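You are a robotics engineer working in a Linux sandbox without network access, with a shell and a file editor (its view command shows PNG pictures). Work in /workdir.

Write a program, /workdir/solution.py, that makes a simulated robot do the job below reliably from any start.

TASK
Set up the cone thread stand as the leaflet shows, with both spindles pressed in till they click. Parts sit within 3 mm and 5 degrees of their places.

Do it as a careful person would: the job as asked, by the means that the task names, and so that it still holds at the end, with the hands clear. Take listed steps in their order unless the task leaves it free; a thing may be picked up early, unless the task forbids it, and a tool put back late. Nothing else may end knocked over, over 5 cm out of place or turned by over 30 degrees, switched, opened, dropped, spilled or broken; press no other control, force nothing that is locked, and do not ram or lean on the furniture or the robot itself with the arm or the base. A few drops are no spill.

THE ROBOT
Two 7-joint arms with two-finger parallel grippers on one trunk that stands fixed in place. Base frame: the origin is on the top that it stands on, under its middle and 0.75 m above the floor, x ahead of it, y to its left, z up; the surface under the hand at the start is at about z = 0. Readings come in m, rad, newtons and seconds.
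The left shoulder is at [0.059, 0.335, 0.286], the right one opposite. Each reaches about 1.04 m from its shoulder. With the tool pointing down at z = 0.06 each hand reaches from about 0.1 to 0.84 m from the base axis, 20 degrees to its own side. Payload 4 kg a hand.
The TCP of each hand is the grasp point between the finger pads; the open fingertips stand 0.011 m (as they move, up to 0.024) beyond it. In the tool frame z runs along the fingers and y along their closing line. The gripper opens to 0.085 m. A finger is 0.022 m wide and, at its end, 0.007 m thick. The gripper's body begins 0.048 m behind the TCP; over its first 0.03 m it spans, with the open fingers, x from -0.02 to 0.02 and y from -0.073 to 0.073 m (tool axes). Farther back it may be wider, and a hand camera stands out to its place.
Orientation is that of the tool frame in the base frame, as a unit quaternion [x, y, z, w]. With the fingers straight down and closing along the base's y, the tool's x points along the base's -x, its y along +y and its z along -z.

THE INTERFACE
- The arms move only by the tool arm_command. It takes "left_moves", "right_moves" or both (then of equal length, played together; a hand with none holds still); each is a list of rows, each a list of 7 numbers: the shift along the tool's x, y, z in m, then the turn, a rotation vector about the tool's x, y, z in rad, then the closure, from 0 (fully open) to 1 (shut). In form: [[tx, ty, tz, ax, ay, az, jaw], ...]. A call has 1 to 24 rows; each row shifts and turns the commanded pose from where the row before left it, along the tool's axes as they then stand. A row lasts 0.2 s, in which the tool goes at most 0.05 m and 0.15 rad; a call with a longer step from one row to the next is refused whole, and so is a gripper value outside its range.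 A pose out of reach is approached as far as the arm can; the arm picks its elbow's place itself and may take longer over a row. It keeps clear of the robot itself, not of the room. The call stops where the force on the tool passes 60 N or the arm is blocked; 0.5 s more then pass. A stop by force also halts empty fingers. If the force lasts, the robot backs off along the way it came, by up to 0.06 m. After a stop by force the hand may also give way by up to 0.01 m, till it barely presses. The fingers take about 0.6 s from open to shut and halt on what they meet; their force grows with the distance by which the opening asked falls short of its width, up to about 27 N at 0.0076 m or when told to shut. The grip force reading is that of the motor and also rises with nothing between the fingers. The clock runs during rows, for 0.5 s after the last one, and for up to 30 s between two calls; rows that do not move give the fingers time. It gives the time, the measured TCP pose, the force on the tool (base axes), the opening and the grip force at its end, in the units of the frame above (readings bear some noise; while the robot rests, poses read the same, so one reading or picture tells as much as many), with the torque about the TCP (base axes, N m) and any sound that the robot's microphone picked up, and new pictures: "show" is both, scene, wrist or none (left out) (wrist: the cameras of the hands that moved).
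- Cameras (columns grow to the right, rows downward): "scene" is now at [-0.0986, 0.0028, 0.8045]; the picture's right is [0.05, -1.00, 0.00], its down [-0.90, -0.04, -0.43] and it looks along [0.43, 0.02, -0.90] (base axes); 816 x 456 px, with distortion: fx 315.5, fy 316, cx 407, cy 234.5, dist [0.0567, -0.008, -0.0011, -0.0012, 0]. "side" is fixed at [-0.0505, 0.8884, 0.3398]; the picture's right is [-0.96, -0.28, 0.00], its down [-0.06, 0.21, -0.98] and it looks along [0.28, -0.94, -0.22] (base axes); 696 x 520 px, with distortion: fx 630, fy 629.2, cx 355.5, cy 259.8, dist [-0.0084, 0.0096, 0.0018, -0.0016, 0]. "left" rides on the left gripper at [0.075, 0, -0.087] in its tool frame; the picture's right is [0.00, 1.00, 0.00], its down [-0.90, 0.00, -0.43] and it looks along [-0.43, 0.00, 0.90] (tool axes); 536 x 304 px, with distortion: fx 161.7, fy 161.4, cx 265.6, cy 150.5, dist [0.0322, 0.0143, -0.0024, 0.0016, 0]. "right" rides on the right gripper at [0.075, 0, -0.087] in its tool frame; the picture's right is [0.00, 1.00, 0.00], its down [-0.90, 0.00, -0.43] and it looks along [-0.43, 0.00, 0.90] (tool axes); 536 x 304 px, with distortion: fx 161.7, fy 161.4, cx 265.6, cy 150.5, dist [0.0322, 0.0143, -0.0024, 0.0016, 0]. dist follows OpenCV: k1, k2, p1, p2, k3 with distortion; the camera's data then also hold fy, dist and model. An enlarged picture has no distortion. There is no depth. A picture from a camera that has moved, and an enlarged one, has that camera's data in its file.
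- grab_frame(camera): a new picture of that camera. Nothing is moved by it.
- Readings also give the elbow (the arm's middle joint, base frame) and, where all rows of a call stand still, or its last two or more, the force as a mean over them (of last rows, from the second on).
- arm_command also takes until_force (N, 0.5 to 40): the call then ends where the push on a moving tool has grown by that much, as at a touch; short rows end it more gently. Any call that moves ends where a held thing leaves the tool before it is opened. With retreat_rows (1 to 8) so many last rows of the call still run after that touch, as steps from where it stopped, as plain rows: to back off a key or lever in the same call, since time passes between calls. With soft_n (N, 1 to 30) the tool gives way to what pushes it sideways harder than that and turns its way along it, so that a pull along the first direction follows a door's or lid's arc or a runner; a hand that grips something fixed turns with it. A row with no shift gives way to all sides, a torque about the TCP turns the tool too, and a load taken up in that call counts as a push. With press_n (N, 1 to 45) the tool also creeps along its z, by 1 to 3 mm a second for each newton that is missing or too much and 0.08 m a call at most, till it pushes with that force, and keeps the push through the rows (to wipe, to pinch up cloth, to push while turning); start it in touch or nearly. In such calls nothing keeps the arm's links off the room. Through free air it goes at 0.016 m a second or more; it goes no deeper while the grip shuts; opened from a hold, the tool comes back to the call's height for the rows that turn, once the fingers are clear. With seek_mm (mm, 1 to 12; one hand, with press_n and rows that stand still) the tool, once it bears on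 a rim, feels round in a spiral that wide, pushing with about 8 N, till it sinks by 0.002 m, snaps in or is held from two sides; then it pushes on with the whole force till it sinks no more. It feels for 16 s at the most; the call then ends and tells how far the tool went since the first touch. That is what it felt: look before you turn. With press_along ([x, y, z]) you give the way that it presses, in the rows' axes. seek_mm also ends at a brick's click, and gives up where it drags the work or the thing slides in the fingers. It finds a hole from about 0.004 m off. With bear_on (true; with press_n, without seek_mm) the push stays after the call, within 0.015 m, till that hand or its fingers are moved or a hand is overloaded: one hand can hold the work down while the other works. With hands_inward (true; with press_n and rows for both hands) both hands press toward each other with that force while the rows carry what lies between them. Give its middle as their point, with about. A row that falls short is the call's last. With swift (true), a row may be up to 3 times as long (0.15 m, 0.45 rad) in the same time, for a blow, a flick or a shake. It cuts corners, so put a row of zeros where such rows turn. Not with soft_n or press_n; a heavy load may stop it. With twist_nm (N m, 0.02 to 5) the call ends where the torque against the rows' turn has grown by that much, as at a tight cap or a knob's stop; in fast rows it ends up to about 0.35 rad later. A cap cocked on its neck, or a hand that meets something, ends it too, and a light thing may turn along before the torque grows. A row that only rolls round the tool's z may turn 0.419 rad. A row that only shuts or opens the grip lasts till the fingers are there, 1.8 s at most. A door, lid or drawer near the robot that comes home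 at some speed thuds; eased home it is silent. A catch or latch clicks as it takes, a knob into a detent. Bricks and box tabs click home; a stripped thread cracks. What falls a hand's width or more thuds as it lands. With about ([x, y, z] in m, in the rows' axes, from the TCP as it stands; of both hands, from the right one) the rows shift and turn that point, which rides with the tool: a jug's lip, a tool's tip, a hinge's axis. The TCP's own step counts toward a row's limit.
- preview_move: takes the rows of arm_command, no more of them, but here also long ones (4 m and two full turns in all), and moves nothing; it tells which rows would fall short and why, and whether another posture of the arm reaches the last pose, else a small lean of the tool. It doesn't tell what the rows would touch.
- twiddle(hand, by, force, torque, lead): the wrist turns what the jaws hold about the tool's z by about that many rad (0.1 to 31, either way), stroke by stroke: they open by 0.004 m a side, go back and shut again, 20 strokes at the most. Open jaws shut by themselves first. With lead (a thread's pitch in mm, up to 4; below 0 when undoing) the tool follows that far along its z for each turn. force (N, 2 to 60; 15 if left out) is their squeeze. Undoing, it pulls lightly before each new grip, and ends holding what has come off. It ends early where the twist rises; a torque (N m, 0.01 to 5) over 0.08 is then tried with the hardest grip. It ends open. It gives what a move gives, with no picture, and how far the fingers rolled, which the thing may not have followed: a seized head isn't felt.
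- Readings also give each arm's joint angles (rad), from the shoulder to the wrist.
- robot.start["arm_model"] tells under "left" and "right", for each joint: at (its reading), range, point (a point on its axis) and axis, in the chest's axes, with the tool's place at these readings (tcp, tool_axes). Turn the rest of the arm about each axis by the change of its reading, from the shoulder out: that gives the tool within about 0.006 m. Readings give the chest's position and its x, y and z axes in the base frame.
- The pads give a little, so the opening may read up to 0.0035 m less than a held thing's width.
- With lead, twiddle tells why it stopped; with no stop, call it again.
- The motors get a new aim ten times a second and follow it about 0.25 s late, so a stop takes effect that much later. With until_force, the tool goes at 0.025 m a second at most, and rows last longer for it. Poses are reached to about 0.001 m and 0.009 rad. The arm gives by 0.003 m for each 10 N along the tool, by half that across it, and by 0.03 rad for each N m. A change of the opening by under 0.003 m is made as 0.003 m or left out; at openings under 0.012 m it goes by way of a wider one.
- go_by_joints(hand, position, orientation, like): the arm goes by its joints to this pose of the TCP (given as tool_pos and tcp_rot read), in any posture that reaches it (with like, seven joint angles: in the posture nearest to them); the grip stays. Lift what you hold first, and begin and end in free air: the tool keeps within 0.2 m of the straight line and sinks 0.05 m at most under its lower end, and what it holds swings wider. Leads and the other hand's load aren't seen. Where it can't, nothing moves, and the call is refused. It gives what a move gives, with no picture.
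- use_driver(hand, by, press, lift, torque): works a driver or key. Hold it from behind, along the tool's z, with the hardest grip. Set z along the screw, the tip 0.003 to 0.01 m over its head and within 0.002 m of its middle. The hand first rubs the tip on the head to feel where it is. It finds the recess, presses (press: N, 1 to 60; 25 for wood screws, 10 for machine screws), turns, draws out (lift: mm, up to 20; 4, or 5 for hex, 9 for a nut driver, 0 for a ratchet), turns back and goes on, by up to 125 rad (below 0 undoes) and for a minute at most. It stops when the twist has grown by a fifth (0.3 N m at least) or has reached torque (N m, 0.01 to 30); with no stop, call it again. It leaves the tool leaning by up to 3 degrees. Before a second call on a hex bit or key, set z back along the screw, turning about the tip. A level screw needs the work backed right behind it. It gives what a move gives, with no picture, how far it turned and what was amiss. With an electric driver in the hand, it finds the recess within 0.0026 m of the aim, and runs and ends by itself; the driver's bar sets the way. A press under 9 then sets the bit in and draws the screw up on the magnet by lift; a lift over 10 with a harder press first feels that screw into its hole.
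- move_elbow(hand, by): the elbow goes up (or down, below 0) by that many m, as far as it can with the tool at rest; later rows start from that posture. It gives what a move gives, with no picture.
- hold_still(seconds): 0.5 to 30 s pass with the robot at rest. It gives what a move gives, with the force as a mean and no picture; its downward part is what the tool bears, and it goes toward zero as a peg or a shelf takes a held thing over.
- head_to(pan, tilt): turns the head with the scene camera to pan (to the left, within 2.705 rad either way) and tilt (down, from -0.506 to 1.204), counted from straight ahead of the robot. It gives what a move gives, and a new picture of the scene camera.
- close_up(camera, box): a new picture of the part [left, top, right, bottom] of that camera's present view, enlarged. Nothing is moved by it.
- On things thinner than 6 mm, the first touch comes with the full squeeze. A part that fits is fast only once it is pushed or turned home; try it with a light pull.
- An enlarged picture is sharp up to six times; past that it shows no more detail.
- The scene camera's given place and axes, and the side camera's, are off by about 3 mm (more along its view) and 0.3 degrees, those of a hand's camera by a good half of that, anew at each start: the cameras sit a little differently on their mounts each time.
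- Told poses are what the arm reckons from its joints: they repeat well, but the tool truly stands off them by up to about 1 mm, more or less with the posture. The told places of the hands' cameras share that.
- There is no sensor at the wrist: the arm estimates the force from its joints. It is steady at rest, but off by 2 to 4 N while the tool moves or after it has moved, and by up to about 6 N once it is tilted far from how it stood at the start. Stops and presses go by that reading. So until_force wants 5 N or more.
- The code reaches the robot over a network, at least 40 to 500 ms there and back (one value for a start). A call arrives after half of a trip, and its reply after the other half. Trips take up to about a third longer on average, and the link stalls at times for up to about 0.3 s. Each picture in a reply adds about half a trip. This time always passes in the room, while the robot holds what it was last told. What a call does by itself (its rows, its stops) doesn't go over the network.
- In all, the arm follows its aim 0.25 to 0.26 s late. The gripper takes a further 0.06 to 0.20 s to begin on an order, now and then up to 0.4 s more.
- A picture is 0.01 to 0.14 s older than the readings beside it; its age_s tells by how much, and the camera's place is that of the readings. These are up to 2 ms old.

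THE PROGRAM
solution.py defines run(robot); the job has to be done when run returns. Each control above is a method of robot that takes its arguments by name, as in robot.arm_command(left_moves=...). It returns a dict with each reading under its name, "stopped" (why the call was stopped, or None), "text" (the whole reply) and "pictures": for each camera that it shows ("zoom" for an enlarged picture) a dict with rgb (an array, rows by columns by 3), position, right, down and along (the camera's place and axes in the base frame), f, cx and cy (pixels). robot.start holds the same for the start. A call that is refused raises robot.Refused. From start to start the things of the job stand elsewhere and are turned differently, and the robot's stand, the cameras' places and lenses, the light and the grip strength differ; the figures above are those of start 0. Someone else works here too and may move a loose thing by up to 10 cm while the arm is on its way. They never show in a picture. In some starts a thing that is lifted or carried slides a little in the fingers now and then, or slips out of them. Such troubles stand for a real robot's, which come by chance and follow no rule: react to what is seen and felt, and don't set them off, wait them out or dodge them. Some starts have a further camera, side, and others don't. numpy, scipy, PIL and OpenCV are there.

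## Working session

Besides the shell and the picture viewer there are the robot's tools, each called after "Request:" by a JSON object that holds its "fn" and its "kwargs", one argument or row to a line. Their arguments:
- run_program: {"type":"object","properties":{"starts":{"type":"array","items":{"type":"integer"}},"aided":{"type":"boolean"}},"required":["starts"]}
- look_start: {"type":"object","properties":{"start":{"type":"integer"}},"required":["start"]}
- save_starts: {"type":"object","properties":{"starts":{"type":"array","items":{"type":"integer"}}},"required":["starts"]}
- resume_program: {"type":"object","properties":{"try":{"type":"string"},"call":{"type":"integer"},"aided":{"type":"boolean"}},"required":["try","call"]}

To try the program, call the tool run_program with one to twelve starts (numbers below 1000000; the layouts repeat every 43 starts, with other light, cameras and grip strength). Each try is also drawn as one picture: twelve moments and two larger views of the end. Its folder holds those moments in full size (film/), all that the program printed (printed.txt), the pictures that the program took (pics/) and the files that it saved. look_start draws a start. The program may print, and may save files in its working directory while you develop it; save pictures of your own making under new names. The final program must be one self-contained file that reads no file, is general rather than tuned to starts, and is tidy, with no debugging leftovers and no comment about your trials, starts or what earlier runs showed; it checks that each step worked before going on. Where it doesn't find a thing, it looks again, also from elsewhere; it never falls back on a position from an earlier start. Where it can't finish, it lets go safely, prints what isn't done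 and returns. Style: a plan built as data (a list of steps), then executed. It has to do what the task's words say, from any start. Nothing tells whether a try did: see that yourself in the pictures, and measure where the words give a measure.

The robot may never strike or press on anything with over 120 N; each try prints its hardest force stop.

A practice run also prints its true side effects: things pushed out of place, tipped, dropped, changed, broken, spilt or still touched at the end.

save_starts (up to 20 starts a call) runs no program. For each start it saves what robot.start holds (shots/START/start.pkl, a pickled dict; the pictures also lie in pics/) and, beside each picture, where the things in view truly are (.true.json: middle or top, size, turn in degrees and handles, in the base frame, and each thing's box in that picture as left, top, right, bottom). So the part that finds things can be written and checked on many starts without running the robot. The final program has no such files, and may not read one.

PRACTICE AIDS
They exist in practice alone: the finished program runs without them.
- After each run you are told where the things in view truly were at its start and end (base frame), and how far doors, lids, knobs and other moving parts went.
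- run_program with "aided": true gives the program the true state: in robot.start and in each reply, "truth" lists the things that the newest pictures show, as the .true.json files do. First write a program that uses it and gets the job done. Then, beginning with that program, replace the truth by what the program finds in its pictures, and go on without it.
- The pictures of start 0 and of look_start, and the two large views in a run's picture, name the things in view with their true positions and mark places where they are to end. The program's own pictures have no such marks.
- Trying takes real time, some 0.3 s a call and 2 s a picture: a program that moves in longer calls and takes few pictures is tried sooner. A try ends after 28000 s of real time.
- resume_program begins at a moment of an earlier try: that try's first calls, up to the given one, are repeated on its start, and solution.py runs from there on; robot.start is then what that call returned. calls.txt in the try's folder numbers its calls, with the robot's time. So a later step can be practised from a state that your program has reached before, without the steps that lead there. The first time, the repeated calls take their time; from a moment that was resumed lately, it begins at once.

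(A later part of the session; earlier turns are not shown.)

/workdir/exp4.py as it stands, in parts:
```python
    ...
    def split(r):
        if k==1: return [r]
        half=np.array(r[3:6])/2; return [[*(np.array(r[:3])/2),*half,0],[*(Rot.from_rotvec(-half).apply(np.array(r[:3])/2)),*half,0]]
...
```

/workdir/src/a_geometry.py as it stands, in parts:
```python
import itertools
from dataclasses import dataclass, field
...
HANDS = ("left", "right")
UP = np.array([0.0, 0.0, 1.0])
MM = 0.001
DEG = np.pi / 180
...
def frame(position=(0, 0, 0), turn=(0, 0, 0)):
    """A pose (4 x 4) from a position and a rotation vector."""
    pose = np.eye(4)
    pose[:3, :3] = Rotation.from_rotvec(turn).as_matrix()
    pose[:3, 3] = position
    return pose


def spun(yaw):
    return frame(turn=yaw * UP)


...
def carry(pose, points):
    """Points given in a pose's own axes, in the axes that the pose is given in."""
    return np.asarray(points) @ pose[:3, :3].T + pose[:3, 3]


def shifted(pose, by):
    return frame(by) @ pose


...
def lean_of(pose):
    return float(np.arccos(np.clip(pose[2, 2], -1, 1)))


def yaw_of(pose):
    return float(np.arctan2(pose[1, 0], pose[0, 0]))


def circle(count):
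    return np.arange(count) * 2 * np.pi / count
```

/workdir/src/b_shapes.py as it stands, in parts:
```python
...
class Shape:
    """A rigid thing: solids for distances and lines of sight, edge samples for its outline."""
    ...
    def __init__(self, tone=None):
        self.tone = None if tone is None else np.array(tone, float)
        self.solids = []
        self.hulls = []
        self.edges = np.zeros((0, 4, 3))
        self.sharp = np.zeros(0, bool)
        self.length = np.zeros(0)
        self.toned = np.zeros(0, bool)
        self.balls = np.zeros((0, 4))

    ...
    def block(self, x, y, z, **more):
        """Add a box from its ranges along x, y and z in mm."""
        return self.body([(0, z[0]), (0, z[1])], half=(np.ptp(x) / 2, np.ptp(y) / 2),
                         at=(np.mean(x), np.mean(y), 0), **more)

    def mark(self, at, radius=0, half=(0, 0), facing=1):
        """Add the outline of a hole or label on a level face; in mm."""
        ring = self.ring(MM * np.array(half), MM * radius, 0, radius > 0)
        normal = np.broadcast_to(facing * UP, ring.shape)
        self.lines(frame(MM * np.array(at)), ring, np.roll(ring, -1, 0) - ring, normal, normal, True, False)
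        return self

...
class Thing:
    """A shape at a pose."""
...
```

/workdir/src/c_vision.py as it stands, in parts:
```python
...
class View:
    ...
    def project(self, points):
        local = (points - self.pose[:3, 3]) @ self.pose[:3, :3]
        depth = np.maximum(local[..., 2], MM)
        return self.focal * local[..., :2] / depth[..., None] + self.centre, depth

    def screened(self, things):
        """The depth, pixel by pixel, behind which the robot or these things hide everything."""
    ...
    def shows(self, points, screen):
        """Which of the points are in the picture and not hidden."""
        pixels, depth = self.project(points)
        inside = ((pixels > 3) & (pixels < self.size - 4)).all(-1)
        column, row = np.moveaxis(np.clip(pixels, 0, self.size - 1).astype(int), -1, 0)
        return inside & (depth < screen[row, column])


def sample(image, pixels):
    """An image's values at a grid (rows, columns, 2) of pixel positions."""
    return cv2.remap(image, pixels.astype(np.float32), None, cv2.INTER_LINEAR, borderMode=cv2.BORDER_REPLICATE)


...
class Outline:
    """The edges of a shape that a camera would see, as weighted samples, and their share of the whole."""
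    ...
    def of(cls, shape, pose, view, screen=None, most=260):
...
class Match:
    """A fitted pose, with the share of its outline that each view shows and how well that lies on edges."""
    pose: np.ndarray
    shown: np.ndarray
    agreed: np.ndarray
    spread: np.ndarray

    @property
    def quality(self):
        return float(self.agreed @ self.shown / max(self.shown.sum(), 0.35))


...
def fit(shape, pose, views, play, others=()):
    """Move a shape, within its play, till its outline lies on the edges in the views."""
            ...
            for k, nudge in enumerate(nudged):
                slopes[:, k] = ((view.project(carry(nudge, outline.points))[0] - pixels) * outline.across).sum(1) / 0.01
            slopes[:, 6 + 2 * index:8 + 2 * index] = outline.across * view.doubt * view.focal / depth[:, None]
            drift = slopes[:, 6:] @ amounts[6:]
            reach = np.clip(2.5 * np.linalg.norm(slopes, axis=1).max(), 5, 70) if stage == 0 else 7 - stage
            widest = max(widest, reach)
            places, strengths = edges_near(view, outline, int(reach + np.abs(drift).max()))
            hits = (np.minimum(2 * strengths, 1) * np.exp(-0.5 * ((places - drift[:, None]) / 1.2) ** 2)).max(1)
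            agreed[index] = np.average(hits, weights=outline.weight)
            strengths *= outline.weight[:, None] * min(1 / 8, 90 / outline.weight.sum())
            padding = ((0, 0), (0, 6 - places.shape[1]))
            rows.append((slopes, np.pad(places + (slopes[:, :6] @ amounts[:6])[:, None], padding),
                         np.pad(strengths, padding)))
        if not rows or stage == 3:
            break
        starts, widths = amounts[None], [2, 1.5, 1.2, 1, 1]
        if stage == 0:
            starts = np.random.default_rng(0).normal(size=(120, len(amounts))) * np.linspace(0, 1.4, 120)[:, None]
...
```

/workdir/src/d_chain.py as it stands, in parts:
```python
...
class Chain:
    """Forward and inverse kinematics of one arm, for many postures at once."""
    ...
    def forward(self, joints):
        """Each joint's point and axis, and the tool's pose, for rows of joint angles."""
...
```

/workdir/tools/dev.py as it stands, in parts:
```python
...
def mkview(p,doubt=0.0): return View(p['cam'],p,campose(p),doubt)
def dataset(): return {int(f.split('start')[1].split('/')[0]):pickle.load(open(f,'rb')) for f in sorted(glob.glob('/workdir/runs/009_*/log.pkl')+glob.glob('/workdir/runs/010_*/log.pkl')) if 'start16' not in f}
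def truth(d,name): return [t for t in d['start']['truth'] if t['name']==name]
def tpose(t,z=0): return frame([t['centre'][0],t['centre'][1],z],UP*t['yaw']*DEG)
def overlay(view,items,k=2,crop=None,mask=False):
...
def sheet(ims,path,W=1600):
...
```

View /tmp/o.png

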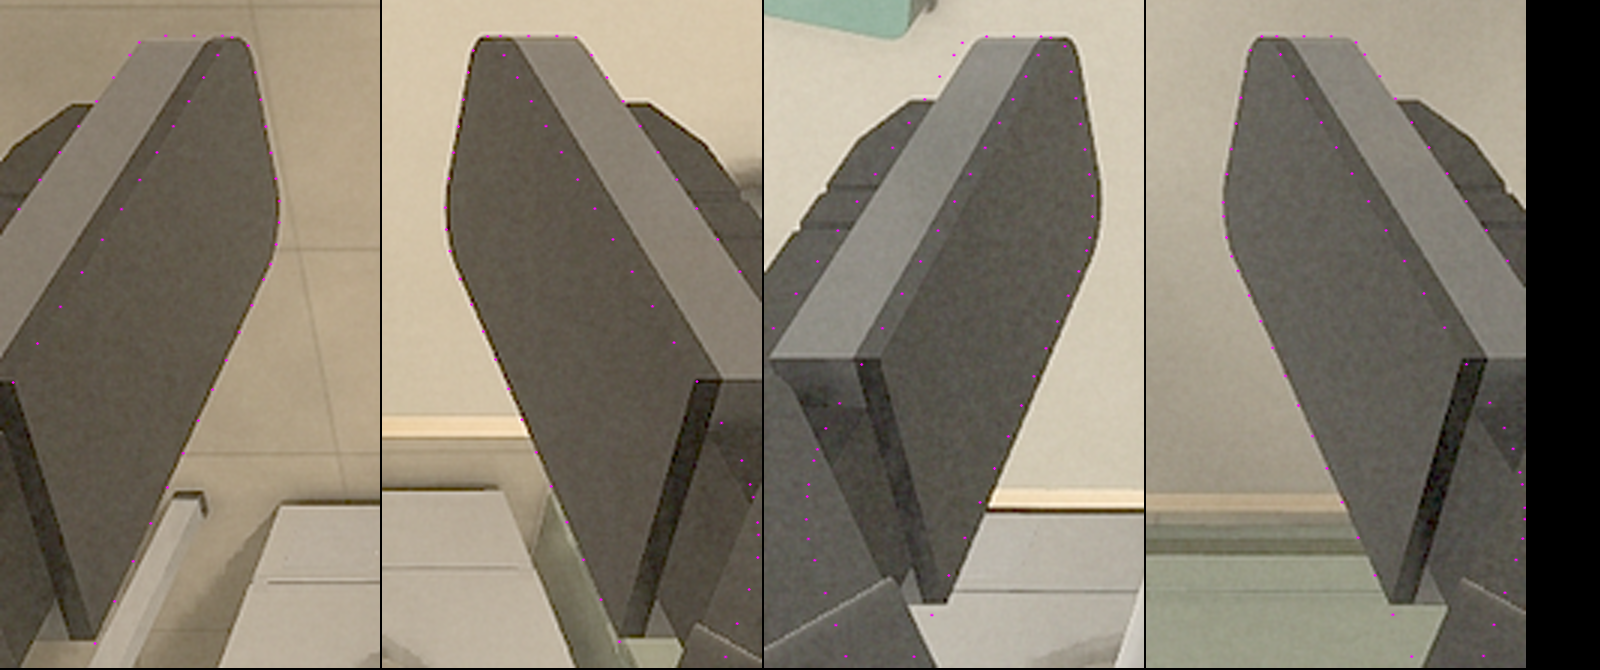

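```bash
cd /workdir && git init -q 2>/dev/null; rm -f src/e_rig.py && cat > src/e_kit.py <<'E'


# ---------------------------------------------------------------- the kit and the robot's own body

HOLE = 58.2
ACROSS = (0, np.pi / 2, 0)


def resting(lean, height, headings, centre):
    """Poses in which a thing's axis leans by so many degrees, with its point `centre` mm up the axis at this height."""
    rest = frame(MM * height * UP, (0, lean * DEG, 0)) @ frame(-MM * centre * UP)
    return [spun(heading) @ rest for heading in headings]


@dataclass(eq=False)
class Kind:
    """A sort of thing: how it looks, how it may rest, how it is taken and how it goes onto the stand."""
    shape: Shape
    rests: list
    centre: float = 0       # mm up its axis to its middle
    step: float = 4         # mm between the spots at which it is searched for
    spins: tuple = (0,)     # the turns about its axis that leave it the same
    grips: tuple = ()
    mouth: float = 0        # mm over the table at which its foot meets what guides it to its seat
    clicks: bool = False

    @property
    def round(self):
        return len(self.spins) > 2


@dataclass(frozen=True)
class Grip:
    """A way to hold a thing; lengths in mm, angles in degrees."""
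    height: float           # up the thing's axis to the point between the pads
    bite: float             # from that point to the fingertips
    width: float
    tilts: tuple            # of the tool from the axis, about the closing line; over 0 toward the camera
    spin: float = 0
    cost: float = 0

    def pose(self, tilt):
        """The tool's pose in the thing's axes."""
        return (frame(MM * self.height * UP, self.spin * DEG * UP) @ frame(turn=(np.pi, 0, 0))
                @ frame(turn=(0, -tilt * DEG, 0)) @ frame(MM * (self.bite - fingertip(self.width)) * UP))


def fingertip(opening):
    """How far the fingertips stand beyond the TCP at this opening; in mm."""
    return np.sqrt(57.2 ** 2 - (opening / 2 - 4.9) ** 2) - 33


def both(*tilts):
    return tuple(sign * tilt for tilt in tilts for sign in (1, -1))


def base_kind():
    shape = Shape(tone=(-1, 1, 0)).body([(8.4, 0.6), (8.4, 20)], half=(89.6, 41.6))
    shape.block((-13, 13), (-13, 13), (20, 34), toned=False).mark((0, 0, 34), half=(5.4, 5.4))
    shape.mark((HOLE, 0, 20), 4.2).mark((-HOLE, 0, 20), 4.2).mark((0, -40, 20.5), half=(30, 6.2))
    return Kind(shape, resting(0, 0, circle(60), 0), step=6)


def board_kind(half_width, *rack):
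    shape = Shape(tone=(-0.6, 0, 0.2)).block((-half_width, half_width), (-95, 95), (0, 8)).block(*rack, toned=False)
    return Kind(shape, resting(0, 0, circle(60), 0), step=7)


def leaflet_kind():
    shape = Shape(tone=(0.1, 0.2, 0.3)).body([(0, -4), (0, 0)], half=(210, 151), at=(0, -19, 133), turn=(1.04, 0, 0))
    return Kind(shape, resting(0, 0, np.arange(-130, -49, 2.5) * DEG, 0), centre=133, step=10)


def spindle_kind():
    shape = Shape().body([(3, 0), (4, 1), (4, 84), (3, 85)], sharp=())
    grips = (Grip(76, 12, 8, (0, *both(15, 30))), Grip(70, 6.5, 8, both(45, 60), cost=2),
             Grip(70, 2.6, 8, both(75, 90), cost=2))
    return Kind(shape, resting(90, 6, circle(48)[:24], 42.5), 42.5, 3, circle(24), grips, mouth=20, clicks=True)


def holder_kind():
    shape = Shape(tone=(0.1, 0.2, 0.3))
    shape.body([(22, 0), (22, 3.2), (17.5, 3.2), (14.6, 33.8), (12, 37)], sharp=(0, 2))
    shape.mark((0, 0, 37), 4.4).mark((0, 0, 0), 4.4, facing=-1)
    rests = (resting(0, 22, [0], 18) + resting(17, 23, circle(8), 18) + resting(103, 20, circle(16), 18)
             + resting(180, 22, [0], 18))
    grips = (Grip(22, 13, 33, (0, *both(15, 30))), Grip(22, 8, 33, both(45, 60, 75, 90, 120, 135), cost=1))
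    return Kind(shape, rests, 18, 3, circle(24), grips, mouth=92)


def cone_kind(tone):
    shape = Shape(tone).body([(22.2, 0), (21.3, 8)], sharp=(0,), toned=False)
    shape.body([(24, 8), (27, 11.5), (20.5, 71), (17.8, 75)], sharp=(0,))
    shape.body([(12.7, 75), (11.6, 85)], toned=False).mark((0, 0, 85), 9).mark((0, 0, 0), 20, facing=-1)
    rests = resting(0, 46, [0], 42) + resting(96, 25, circle(24), 42) + resting(70, 36, circle(24), 42)
    grips = (Grip(58, 16, 46, (0, *both(15, 30))), Grip(48, 12, 47, both(35, 45, 55, 65, 80, 95), cost=0.3))
    return Kind(shape, rests, 42, 4, circle(24), grips, mouth=92)


def mast_kind():
    shape = Shape().block((-5, 5), (-5, 5), (0, 225)).body([(1.9, -52), (1.9, 52)], at=(0, 0, 219), turn=ACROSS, sharp=())
    for x in (-59, 59):
        shape.body([(7.2, 216.6), (7.2, 221.6)], at=(x, 0, 0), sharp=()).mark((x, 0, 221.6), 3.2)
    rests = [rest @ spun(np.pi / 2) for rest in resting(90, 8, circle(96), 130)]
    grips = (Grip(208, 16, 10, (15, 25)), Grip(208, 16, 10, (0, 35, -20), cost=1),
             Grip(150, 14, 10, both(45, 60, 75), 90, cost=2), Grip(150, 4, 10, both(60, 75, 90), 90, cost=4))
    return Kind(shape, rests, 130, 4, (0, np.pi), grips, mouth=34)


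BASE, LEAFLET = base_kind(), leaflet_kind()
SPINDLE_BOARD = board_kind(80, (-65, 15), (41, 69), (8, 24))
MAST_BOARD = board_kind(90, (-20, 20), (42, 78), (8, 34))
SPINDLE, HOLDER, MAST = spindle_kind(), holder_kind(), mast_kind()
RED_CONE, BLUE_CONE = cone_kind((0.8, -0.8, 0)), cone_kind((-0.6, 0, 0.6))


@functools.cache
def fingers(opening):
    """The moving parts of a gripper at this opening (mm), in the tool's axes."""
    shape, tip, inner = Shape(), fingertip(opening), opening / 2
    for side in (-1, 1):
        shape.block((-11, 11), sorted(side * np.array([inner, inner + 7])), (tip - 37.5, tip))
        shape.block((-11, 11), sorted(side * np.array([inner + 6, inner + 15])), (tip - 46, tip - 13))
        shape.block((-19, 19), sorted(side * np.array([inner + 3, inner + 31])), (tip - 66, tip - 38))
    knuckles = 62 + 0.13 * opening
    return shape.block((-20, 20), (-knuckles, knuckles), (-95, -48))


def pads_shape():
    shape = Shape()
    for y in (-45.9, 45.9):
        shape.body([(4.6, -3.3), (4.6, 3.3)], half=(6.4, 18.4), at=(0, y, -12.5), turn=(np.pi / 2, 0, 0), sharp=())
    return shape


def wrist_shape():
    shape = Shape().body([(42, -310), (42, -85)]).block((40, 106), (-22, 22), (-121, -79))
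    return shape.block((-62, -20), (-22, 22), (-124, -81)).block((30, 85), (-53, 53), (-172, -138))


@functools.cache
def rod_shape(length, radius):
    return Shape().body([(0.6 * radius, -radius), (radius, -0.4 * radius), (radius, length + 0.4 * radius),
                         (0.6 * radius, length + radius)])


def rod(start, end, radius):
    """A round link between two points."""
    turn = Rotation.align_vectors([end - start], [UP])[0].as_rotvec()
    return Thing(rod_shape(round(np.linalg.norm(end - start) / MM, -1), radius), frame(start, turn))


OPEN_PADS, WRIST = pads_shape(), wrist_shape()
HEAD_FOOT = Thing(Shape().body([(52, 0), (52, 45)]).block((-100, 85), (-28, 28), (45, 105)), frame())
E
sed -i 's/^import itertools/import functools\nimport itertools/' src/a_geometry.py
cat > /tmp/t1.py <<'E'
exec(open('/workdir/tools/dev.py').read())
D=dataset()
def body(d,p):
    out=[]
    for h in HANDS:
        ch=Chain(d['start']['arm_model'][h],frame(d['start']['chest position']))
        pts,_,T=ch.forward(d['state'][h+'_joint angles']);pts=pts[0];T=T[0]
        out+=[rod(pts[1]*[1,1,0],pts[1],52),rod(pts[1],pts[3],56),rod(pts[3],pts[5],50),Thing(fingers(85),T)]
        if p['cam']!=h: out.append(Thing(WRIST,T))
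    return out+[HEAD_FOOT]
if __name__=='__main__':
    ims=[]
    for s in (4,27):
        d=D[s]
        for p in d['views'][1:5]:
            v=mkview(p);v.screen=v.screened(body(d,p))
            o=overlay(v,[(k.shape,tpose(truth(d,n)[0]),(255,0,255)) for k,n in((BASE,'thread stand base'),(LEAFLET,'thread stand leaflet'),(SPINDLE_BOARD,'spindle board'))],1,mask=True)
            ims.append(cv2.resize(o,(530,298),interpolation=cv2.INTER_AREA))
    W7=pickle.load(open('/workdir/runs/007_start0/log.pkl','rb'))
    for p in W7[:4]:
        T=np.eye(4);T[:3,3],T[:3,:3]=p['pose']['left'];v=mkview(p)
        ims.append(cv2.resize(overlay(v,[(fingers(round(p['w']['left']*1000)),T,(255,0,255)),(WRIST,T,(0,255,0))],1),(396,296),interpolation=cv2.INTER_AREA))
    sheet(ims,'/tmp/o.png')
    print({k:len(s.balls) for k,s in dict(f=fingers(40),w=WRIST,sp=SPINDLE.shape,h=HOLDER.shape,c=RED_CONE.shape,m=MAST.shape).items()})
E
time python3 /tmp/t1.py
```

```text
{'f': 116, 'w': 33, 'sp': 22, 'h': 79, 'c': 177, 'm': 73}
real	0m1.475s
user	0m1.369s
sys	0m0.235s
```

View /tmp/o.png

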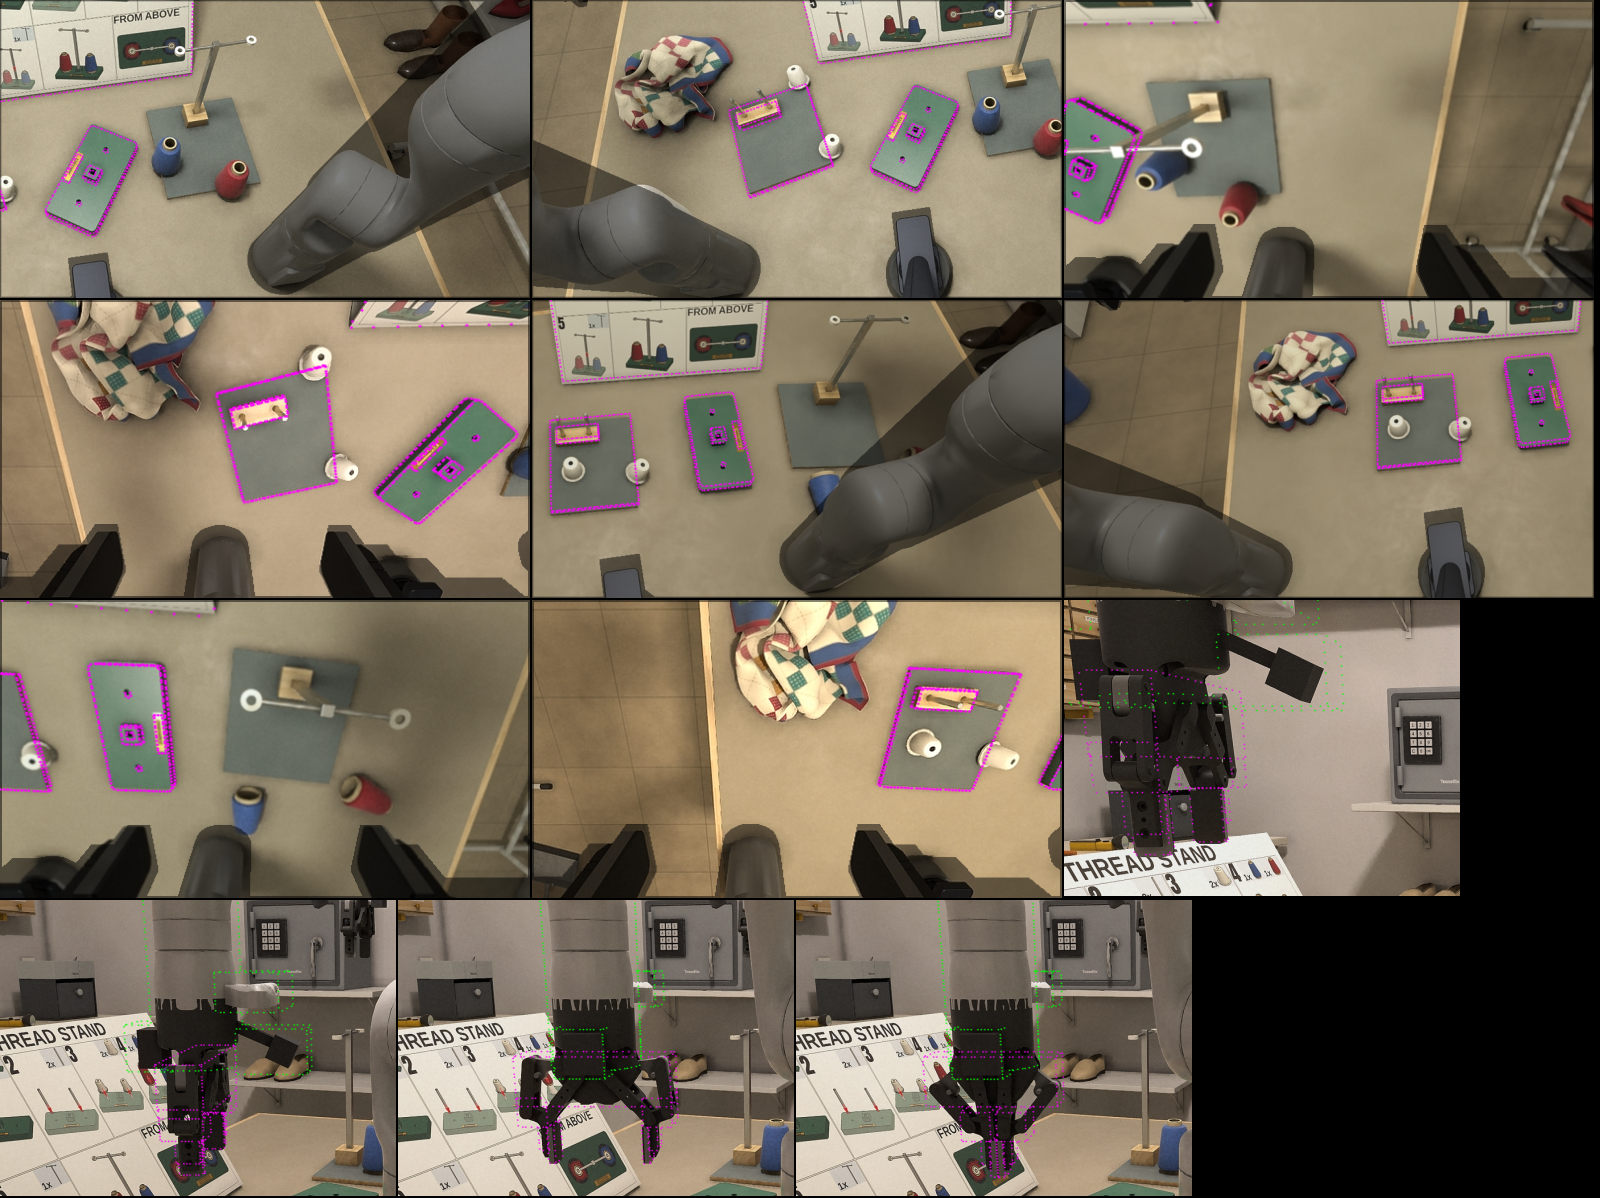

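```bash
cd /workdir && python3 - <<'E'
s=open('src/c_vision.py').read()
s=s.replace('''        return inside & (depth < screen[row, column])
''','''        return inside & (depth < screen[row, column])

    def toned(self, tone):
        """How much more of a tone each pixel has than the picture on the whole."""
        picture = np.log(cv2.GaussianBlur(self.rgb, (0, 0), 1) + 25) @ tone
        return picture - np.median(picture[np.isinf(self.screen)][::7])
''')
s=s.replace('''    agreed: np.ndarray
    spread: np.ndarray

    @property
    def quality(self):
        return float(self.agreed @ self.shown / max(self.shown.sum(), 0.35))
''','''    agreed: np.ndarray
    spread: np.ndarray

    @property
    def quality(self):
        return float(self.agreed @ self.shown / max(self.shown.sum(), 0.35))
''')
s=s.replace('''            agreed[index] = np.average(hits, weights=outline.weight)
''','''            if stage == 3 and shape.tone is not None:
                hits *= np.where(outline.rim, stands_out(view, outline, shape.tone, drift), 1)
            agreed[index] = np.average(hits, weights=outline.weight)
''')
s=s.replace('''@dataclass
class Play:''','''def stands_out(view, outline, tone, drift):
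    """For each sample of an outline, from 0 to 1: does the inner side have more of the tone than the outer?"""
    sides = view.project(outline.points)[0][:, None] + (drift[:, None] + [-3, 3])[..., None] * outline.across[:, None]
    inner, outer = (np.log(sample(view.rgb, sides) + 25) @ tone).T
    return np.clip(0.3 + (inner - outer) / 0.08, 0, 1)


@dataclass
class Play:''')
s+='''

def edge_maps(view, tone, reach):
    """For 16 directions, where an edge lies within reach: any edge, then edges at which the tone falls off."""
    picture = np.log(cv2.GaussianBlur(view.rgb, (0, 0), 1) + 25)
    slopes = np.stack([cv2.Sobel(picture, -1, dx, 1 - dx) / 8 for dx in (1, 0)])
    strongest = np.abs(slopes).sum(0).argmax(2)[None, ..., None]
    plain = np.take_along_axis(slopes, strongest, 3)[..., 0]
    disc = cv2.getStructuringElement(cv2.MORPH_ELLIPSE, (2 * reach + 1,) * 2)
    maps = []
    for slope, signed in [(plain, False), (plain, False) if tone is None else (-slopes @ tone, True)]:
        size = np.hypot(*slope) + 1e-6
        strength = np.clip(np.log(size / 0.005) / np.log(8), 0, 1) * (size > 0.7 * cv2.dilate(size, np.ones((5, 5))))
        for angle in circle(16):
            along = (slope[0] * np.float32(np.cos(angle)) + slope[1] * np.float32(np.sin(angle))) / size
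            near = cv2.dilate(strength * np.clip(6 * (along if signed else np.abs(along)) - 4.8, 0, 1), disc)
            maps.append(near - cv2.blur(near, (12 * reach + 9,) * 2))
    return np.array(maps, np.float32)


def search(kind, view, region, others, most=4):
    """The likeliest resting poses of a kind of thing within a region (least and greatest x, y) of the table."""
    step, screen, tone = MM * kind.step, view.screened(others), kind.shape.tone
    spots = np.mgrid[region[0][0]:region[1][0]:step, region[0][1]:region[1][1]:step, 0:1].reshape(3, -1).T
    middles = spots + carry(kind.rests[0], MM * kind.centre * UP)
    pixels, depth = view.project(middles)
    keep = ((pixels >= 0) & (pixels < view.size - 1)).all(1)
    if not keep.any():
        return []
    scale = view.focal / np.median(depth[keep])
    column, row = pixels[keep].astype(int).T
    likely = np.isinf(screen) if tone is None else np.isinf(screen) & (view.toned(tone) > 0.08)
    likely = cv2.morphologyEx(likely.astype(np.uint8), cv2.MORPH_OPEN, np.ones((5, 5)))
    spots = spots[keep][cv2.dilate(likely, np.ones((2 * int(0.012 * scale) + 1,) * 2))[row, column] > 0]
    maps = edge_maps(view, tone, max(1, round(0.6 * step * scale))) * np.isinf(screen)
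    cells = np.unique(np.floor(spots / 0.2), axis=0, return_inverse=True)[1]
    scores, poses = [], []
    for cell in (spots[cells == index] for index in np.unique(cells)):
        for rest in kind.rests:
            outline = Outline.of(kind.shape, shifted(rest, cell.mean(0)), view, most=70)
            layer = np.round(np.arctan2(*outline.across.T[::-1]) * 8 / np.pi).astype(int) % 16 + 16 * outline.rim
            pixels = view.project(outline.points + (cell - cell.mean(0))[:, None])[0]
            column, row = np.moveaxis(np.clip(pixels + 0.5, 0, view.size - 1).astype(int), -1, 0)
            score = maps[layer, row, column] @ outline.weight / outline.weight.sum()
            for index in np.argsort(-score)[:30]:
                scores.append(score[index])
                poses.append(shifted(rest, cell[index]))
    found, ends = [], np.array([0 * UP, 2 * MM * kind.centre * UP, MM * kind.centre * UP + [0.05, 0, 0]])
    for index in np.argsort(scores)[::-1][:600]:
        marks = carry(poses[index], ends[:2] if kind.round else ends)
        if len(found) < most and all(np.abs(marks - other).max() > 0.02 for _, other, _ in found):
            found.append((poses[index], marks, scores[index]))
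    return [(pose, score) for pose, _, score in found]
'''
open('src/c_vision.py','w').write(s)
s=open('src/b_shapes.py').read()
s=s.replace("np.array(tone, float)","np.array(tone, np.float32)")
open('src/b_shapes.py','w').write(s)
E
cat > /tmp/t2.py <<'E'
__name__='x'
exec(open('/tmp/t1.py').read())
REG=((0.0,-0.72),(0.55,0.6))
names=dict(base=(BASE,'thread stand base'),sb=(SPINDLE_BOARD,'spindle board'),mb=(MAST_BOARD,'thread cone board'),h=(HOLDER,'cone holder'),red=(RED_CONE,'thread cone'),blue=(BLUE_CONE,'thread cone'))
for key in sys.argv[1].split(','):
  kind,nm=names[key];t0=time.time()
  for s,d in D.items():
    leaf=Thing(LEAFLET.shape,tpose(truth(d,'thread stand leaflet')[0]))
    vs=[mkview(p,.005 if p['cam']=='scene' else .002) for p in d['views'][1:5]]
    for v,p in zip(vs,d['views'][1:5]): v.screen=v.screened(body(d,p))
    res=[]
    for i,v in enumerate(vs):
        for P,sc in search(kind,v,REG,[leaf],3):
            pv=P@frame(MM*kind.centre*UP)
            m=fit(kind.shape,P,[v],Play((3,3,3),(7,7,0),pv) if kind.round else Play((4,4,1),(.2,.2,3),pv),[leaf])
            c=carry(m.pose,MM*kind.centre*UP)
            t=min(truth(d,nm),key=lambda t:np.linalg.norm(t['centre'][:2]-c[:2]));e=np.linalg.norm(t['centre'][:2]-c[:2])*1000
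            ang=abs(lean_of(m.pose)/DEG-t['tilt']) if kind.round else abs((yaw_of(m.pose)/DEG-t['yaw']+180)%360-180)
            res.append((m.quality,sc,i,e,ang))
    res.sort(reverse=True)
    print(key,s,' '.join('%s%d:%.2f/%.2f'%('' if e<14 and a<12 else ('~' if e<25 else 'X'),i,q,sc) for q,sc,i,e,a in res[:7]))
  print('time',(time.time()-t0)/len(D))
E
(python3 /tmp/t2.py base,sb,mb > /tmp/a.txt & python3 /tmp/t2.py h,red,blue >/tmp/b.txt; wait); cat /tmp/a.txt /tmp/b.txt
```

```text
base 27 1:0.91/0.64 0:0.90/0.60 ~0:0.82/0.58 ~1:0.82/0.57 2:0.79/0.57 ~2:0.76/0.49 X0:0.45/0.28
base 4 3:0.86/0.50 ~3:0.80/0.48 0:0.80/0.54 1:0.78/0.54 2:0.74/0.29 ~0:0.69/0.47 ~1:0.67/0.48
base 6 1:0.90/0.69 0:0.89/0.69 2:0.84/0.50 3:0.80/0.40 ~0:0.78/0.61 ~1:0.78/0.62 ~2:0.75/0.48
base 0 1:0.88/0.65 3:0.86/0.64 0:0.85/0.55 ~1:0.82/0.60 ~0:0.81/0.49 ~3:0.76/0.60 X2:0.45/0.21
base 11 3:0.88/0.29 2:0.87/0.58 ~2:0.84/0.53 ~3:0.81/0.30 1:0.79/0.62 0:0.79/0.61 ~1:0.69/0.57
base 12 0:0.83/0.59 1:0.83/0.58 2:0.75/0.55 ~0:0.74/0.48 ~1:0.74/0.49 ~2:0.73/0.53 ~1:0.57/0.26
base 20 3:0.87/0.61 ~3:0.83/0.60 1:0.79/0.65 ~1:0.70/0.54 X3:0.42/0.29 X1:0.33/0.27 X0:0.32/0.19
base 24 ~3:0.85/0.26 0:0.84/0.60 1:0.84/0.61 3:0.82/0.28 ~1:0.77/0.54 ~0:0.77/0.55 2:0.74/0.55
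base 29 1:0.80/0.48 0:0.78/0.44 3:0.77/0.47 ~1:0.73/0.42 ~0:0.70/0.41 ~3:0.68/0.41 ~0:0.49/0.25
base 32 3:0.83/0.28 2:0.81/0.63 1:0.80/0.59 0:0.79/0.59 ~2:0.75/0.55 ~3:0.73/0.26 ~1:0.73/0.55
base 36 3:0.88/0.59 ~3:0.81/0.54 1:0.80/0.65 0:0.74/0.47 ~1:0.71/0.58 ~0:0.67/0.45 ~1:0.57/0.31
base 38 3:0.91/0.50 1:0.85/0.65 ~3:0.82/0.45 0:0.80/0.39 ~0:0.76/0.36 ~1:0.75/0.55 ~1:0.59/0.29
base 41 0:0.91/0.61 1:0.90/0.63 ~1:0.84/0.59 ~0:0.84/0.60 3:0.81/0.52 ~3:0.74/0.49 X1:0.40/0.34
base 5 3:0.87/0.64 2:0.82/0.26 ~3:0.81/0.61 1:0.78/0.67 0:0.78/0.67 ~2:0.72/0.28 ~1:0.69/0.56
time 5.381847058023725
sb 27 3:0.84/0.50 0:0.84/0.50 1:0.84/0.50 ~3:0.73/0.43 ~0:0.64/0.38 ~1:0.63/0.37 X0:0.55/0.32
sb 4 3:0.79/0.57 1:0.76/0.52 ~1:0.60/0.41 ~3:0.59/0.42 X2:0.55/0.35 X2:0.54/0.36 X2:0.51/0.36
sb 6 1:0.81/0.48 1:0.80/0.24 0:0.76/0.32 3:0.74/0.43 X0:0.62/0.30 ~3:0.60/0.34 X0:0.57/0.30
sb 0 1:0.84/0.59 3:0.80/0.61 ~1:0.66/0.48 ~3:0.64/0.46 X2:0.61/0.41 X2:0.58/0.40 X0:0.58/0.35
sb 11 1:0.89/0.65 0:0.89/0.65 3:0.86/0.57 ~3:0.74/0.47 ~0:0.69/0.46 ~1:0.68/0.51 X2:0.51/0.27
sb 12 0:0.81/0.41 1:0.79/0.54 3:0.76/0.47 ~3:0.63/0.37 ~1:0.60/0.39 X0:0.58/0.35 X2:0.57/0.36
sb 20 3:0.81/0.57 1:0.75/0.47 ~3:0.67/0.48 X2:0.63/0.44 X0:0.60/0.33 X2:0.59/0.43 X2:0.58/0.33
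sb 24 1:0.79/0.53 3:0.77/0.47 ~3:0.63/0.36 ~1:0.60/0.41 X2:0.53/0.39 X2:0.52/0.40 X0:0.51/0.33
sb 29 1:0.86/0.55 3:0.73/0.48 ~1:0.67/0.42 X2:0.61/0.41 X2:0.61/0.38 ~3:0.59/0.38 X0:0.58/0.31
sb 32 3:0.78/0.52 0:0.70/0.28 1:0.68/0.47 ~3:0.66/0.43 X2:0.59/0.30 X0:0.58/0.31 X0:0.56/0.28
sb 36 3:0.73/0.56 1:0.70/0.51 X3:0.66/0.28 X0:0.61/0.33 X2:0.60/0.37 X0:0.59/0.32 ~1:0.58/0.38
sb 38 3:0.78/0.57 1:0.78/0.59 ~3:0.67/0.45 X3:0.65/0.28 ~1:0.64/0.46 X2:0.60/0.38 X2:0.59/0.37
sb 41 1:0.74/0.48 X3:0.73/0.28 3:0.69/0.46 X2:0.62/0.40 ~1:0.62/0.38 X0:0.60/0.32 X0:0.59/0.36
sb 5 3:0.82/0.58 1:0.82/0.50 ~3:0.66/0.40 ~1:0.64/0.42 X1:0.58/0.37 X0:0.58/0.28 X0:0.57/0.37
time 6.478266154016767
mb 27 0:0.84/0.52 2:0.75/0.53 ~0:0.68/0.39 ~2:0.67/0.49 X3:0.63/0.36 X3:0.62/0.34 X1:0.61/0.40
mb 4 2:0.72/0.50 0:0.69/0.49 1:0.67/0.41 ~2:0.64/0.42 ~0:0.57/0.36 X1:0.54/0.34 X2:0.52/0.33
mb 6 0:0.84/0.46 2:0.76/0.61 ~2:0.74/0.54 ~0:0.74/0.39 X0:0.60/0.28 X1:0.52/0.37 ~2:0.52/0.32
mb 0 1:0.83/0.65 0:0.82/0.65 2:0.78/0.64 ~1:0.73/0.54 ~0:0.73/0.56 ~2:0.73/0.58 X1:0.61/0.42
mb 11 2:0.77/0.46 ~2:0.68/0.34 X0:0.65/0.39 X1:0.65/0.45 X3:0.64/0.42 X0:0.64/0.49 X3:0.64/0.39
mb 12 0:0.84/0.54 2:0.83/0.53 ~2:0.75/0.49 ~0:0.69/0.46 X0:0.67/0.38 X1:0.60/0.43 X1:0.54/0.39
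mb 20 3:0.83/0.53 2:0.82/0.55 0:0.81/0.64 1:0.81/0.63 ~3:0.73/0.45 ~2:0.73/0.48 ~0:0.67/0.49
mb 24 2:0.74/0.62 0:0.72/0.55 ~2:0.70/0.56 ~0:0.60/0.42 X3:0.59/0.35 X3:0.57/0.38 X1:0.55/0.39
mb 29 0:0.87/0.61 1:0.84/0.50 2:0.82/0.53 ~2:0.75/0.51 ~0:0.73/0.53 ~1:0.68/0.38 X1:0.62/0.38
mb 32 0:0.86/0.48 2:0.80/0.57 ~0:0.71/0.40 ~2:0.70/0.46 X3:0.58/0.36 X3:0.58/0.32 X1:0.52/0.33
mb 36 2:0.86/0.67 0:0.84/0.60 1:0.84/0.61 ~2:0.75/0.61 ~1:0.74/0.52 ~0:0.73/0.51 ~2:0.56/0.31
mb 38 2:0.81/0.52 0:0.78/0.55 1:0.78/0.57 ~2:0.72/0.52 ~0:0.66/0.43 X1:0.63/0.44 X3:0.59/0.39
mb 41 1:0.85/0.65 0:0.84/0.63 2:0.82/0.57 ~2:0.75/0.55 ~1:0.74/0.53 ~0:0.74/0.54 ~2:0.57/0.38
mb 5 1:0.82/0.51 0:0.79/0.59 2:0.72/0.56 ~1:0.67/0.39 ~0:0.66/0.47 ~2:0.65/0.46 X1:0.60/0.33
time 5.589930193764823
h 27 3:0.90/0.70 1:0.86/0.65 0:0.86/0.63 3:0.84/0.57 ~0:0.74/0.39 1:0.74/0.50 ~1:0.73/0.44
h 4 3:0.86/0.54 1:0.84/0.56 1:0.68/0.49 ~3:0.67/0.45 0:0.63/0.28 ~1:0.60/0.47 ~3:0.56/0.52
h 6 1:0.90/0.64 0:0.88/0.64 3:0.71/0.44 3:0.69/0.52 2:0.67/0.35 ~0:0.61/0.44 ~1:0.60/0.42
h 0 3:0.92/0.65 1:0.86/0.65 1:0.85/0.63 3:0.84/0.66 ~3:0.75/0.62 ~1:0.70/0.41 X2:0.53/0.37
h 11 3:0.90/0.70 1:0.88/0.67 0:0.88/0.66 1:0.87/0.64 0:0.86/0.63 ~1:0.76/0.47 ~0:0.72/0.44
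h 12 3:0.92/0.62 1:0.85/0.61 3:0.85/0.57 1:0.80/0.54 0:0.76/0.50 ~1:0.71/0.40 ~3:0.69/0.40
h 20 3:0.89/0.61 1:0.85/0.69 ~3:0.79/0.56 1:0.78/0.50 ~1:0.66/0.43 X2:0.59/0.37 X2:0.42/0.29
h 24 1:0.88/0.68 1:0.88/0.64 3:0.87/0.67 0:0.87/0.63 0:0.87/0.69 3:0.85/0.61 ~1:0.74/0.47
h 29 3:0.91/0.64 1:0.87/0.64 1:0.86/0.69 3:0.79/0.51 ~3:0.76/0.60 ~1:0.57/0.48 X0:0.53/0.31
h 32 1:0.88/0.64 0:0.87/0.67 3:0.83/0.64 3:0.80/0.53 X2:0.71/0.34 ~1:0.65/0.41 0:0.63/0.41
h 36 3:0.89/0.53 3:0.88/0.55 1:0.88/0.66 ~3:0.67/0.62 1:0.65/0.38 X1:0.52/0.48 X0:0.50/0.39
h 38 3:0.92/0.55 1:0.83/0.71 3:0.81/0.56 ~3:0.78/0.63 1:0.75/0.54 ~1:0.66/0.43 X0:0.48/0.30
h 41 3:0.89/0.56 1:0.72/0.44 ~3:0.62/0.36 ~3:0.60/0.54 X0:0.56/0.31 ~1:0.52/0.41 ~1:0.46/0.31
h 5 3:0.86/0.55 3:0.85/0.64 1:0.82/0.64 ~0:0.78/0.33 1:0.63/0.45 ~3:0.62/0.50 X0:0.54/0.36
time 4.255388804844448
red 27 2:0.73/0.67 ~2:0.45/0.47 ~2:0.41/0.37 X1:0.38/0.28 X3:0.36/0.25 X3:0.34/0.26 X0:0.32/0.19
red 4 0:0.77/0.66 1:0.75/0.49 2:0.71/0.70 ~2:0.51/0.41 ~2:0.46/0.45 X1:0.40/0.29 ~0:0.36/0.30
red 6 2:0.77/0.53 ~2:0.64/0.44 X2:0.45/0.42 X1:0.40/0.27 X3:0.35/0.30 X1:0.33/0.28 X0:0.32/0.20
red 0 0:0.78/0.66 1:0.77/0.55 2:0.67/0.48 ~2:0.47/0.34 ~2:0.42/0.35 X1:0.39/0.31 X3:0.36/0.24
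red 11 2:0.72/0.70 X3:0.54/0.33 ~2:0.43/0.46 ~2:0.37/0.33 X0:0.34/0.19 X1:0.33/0.29 X1:0.33/0.26
red 12 2:0.75/0.56 ~2:0.57/0.43 ~2:0.54/0.44 X3:0.44/0.25 X1:0.40/0.32 X1:0.36/0.29 X1:0.31/0.30
red 20 1:0.78/0.69 0:0.78/0.68 2:0.57/0.23 X1:0.40/0.33 X0:0.40/0.27 X3:0.39/0.22 ~2:0.39/0.22
red 24 0:0.79/0.65 2:0.64/0.75 ~0:0.40/0.34 X1:0.38/0.29 ~2:0.34/0.34 X0:0.32/0.30 X1:0.30/0.32
red 29 0:0.80/0.28 0:0.77/0.30 2:0.75/0.58 ~0:0.68/0.19 ~2:0.59/0.50 ~2:0.57/0.45 X1:0.40/0.36
red 32 2:0.80/0.65 2:0.79/0.44 ~2:0.52/0.50 X1:0.39/0.29 X1:0.38/0.28 X0:0.33/0.14 X1:0.28/0.27
red 36 0:0.75/0.70 1:0.74/0.65 2:0.65/0.41 ~2:0.52/0.32 ~2:0.45/0.30 X1:0.41/0.30 X3:0.37/0.20
red 38 3:0.89/0.38 1:0.76/0.73 0:0.74/0.70 ~3:0.58/0.35 ~3:0.54/0.34 ~0:0.42/0.26 X1:0.38/0.30
red 41 0:0.74/0.68 1:0.72/0.68 2:0.66/0.34 ~3:0.59/0.33 X3:0.49/0.30 ~3:0.48/0.33 ~2:0.42/0.27
red 5 0:0.79/0.64 2:0.70/0.69 X1:0.46/0.32 X1:0.43/0.32 ~0:0.41/0.27 ~2:0.40/0.35 ~2:0.39/0.36
time 2.795049173491342
blue 27 2:0.70/0.58 2:0.66/0.42 ~2:0.64/0.39 X0:0.60/0.37 X1:0.59/0.36 X0:0.44/0.33 X1:0.43/0.39
blue 4 1:0.76/0.65 0:0.73/0.64 2:0.64/0.57 ~2:0.47/0.42 X3:0.45/0.33 X0:0.43/0.34 X3:0.33/0.33
blue 6 0:0.74/0.66 X2:0.51/0.37 2:0.48/0.52 X3:0.47/0.47 X3:0.44/0.35 ~0:0.41/0.37 X0:0.41/0.36
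blue 0 0:0.66/0.65 1:0.65/0.66 2:0.59/0.55 X3:0.50/0.38 X1:0.48/0.34 X3:0.47/0.38 X1:0.47/0.33
blue 11 0:0.72/0.69 2:0.49/0.48 X1:0.49/0.34 X2:0.44/0.40 X3:0.43/0.37 ~0:0.41/0.37 X0:0.40/0.36
blue 12 0:0.68/0.67 2:0.58/0.64 X1:0.51/0.37 X1:0.49/0.36 X2:0.46/0.42 X1:0.46/0.38 X0:0.45/0.36
blue 20 0:0.78/0.66 1:0.75/0.67 3:0.70/0.70 X1:0.48/0.35 ~3:0.48/0.41 X3:0.46/0.39 X0:0.43/0.32
blue 24 0:0.75/0.63 1:0.75/0.62 2:0.69/0.68 ~0:0.62/0.47 ~1:0.59/0.50 ~2:0.49/0.51 ~2:0.49/0.42
blue 29 0:0.82/0.59 1:0.80/0.58 ~0:0.70/0.50 ~1:0.68/0.54 2:0.64/0.57 3:0.64/0.57 ~2:0.56/0.48
blue 32 0:0.77/0.54 2:0.75/0.52 2:0.72/0.39 ~0:0.68/0.41 2:0.58/0.37 X3:0.52/0.31 X1:0.50/0.36
blue 36 0:0.83/0.53 1:0.82/0.49 3:0.82/0.63 ~3:0.74/0.48 ~0:0.66/0.44 2:0.63/0.51 ~3:0.62/0.50
blue 38 0:0.79/0.68 3:0.77/0.67 2:0.75/0.44 1:0.74/0.67 X0:0.61/0.37 X1:0.60/0.40 X2:0.51/0.42
blue 41 2:0.72/0.67 0:0.64/0.63 1:0.63/0.62 X3:0.55/0.40 X1:0.50/0.42 X0:0.49/0.43 ~2:0.48/0.36
blue 5 1:0.87/0.50 0:0.86/0.50 3:0.78/0.64 2:0.76/0.65 ~1:0.68/0.50 ~0:0.68/0.50 ~2:0.60/0.41
time 6.383646317890713
```

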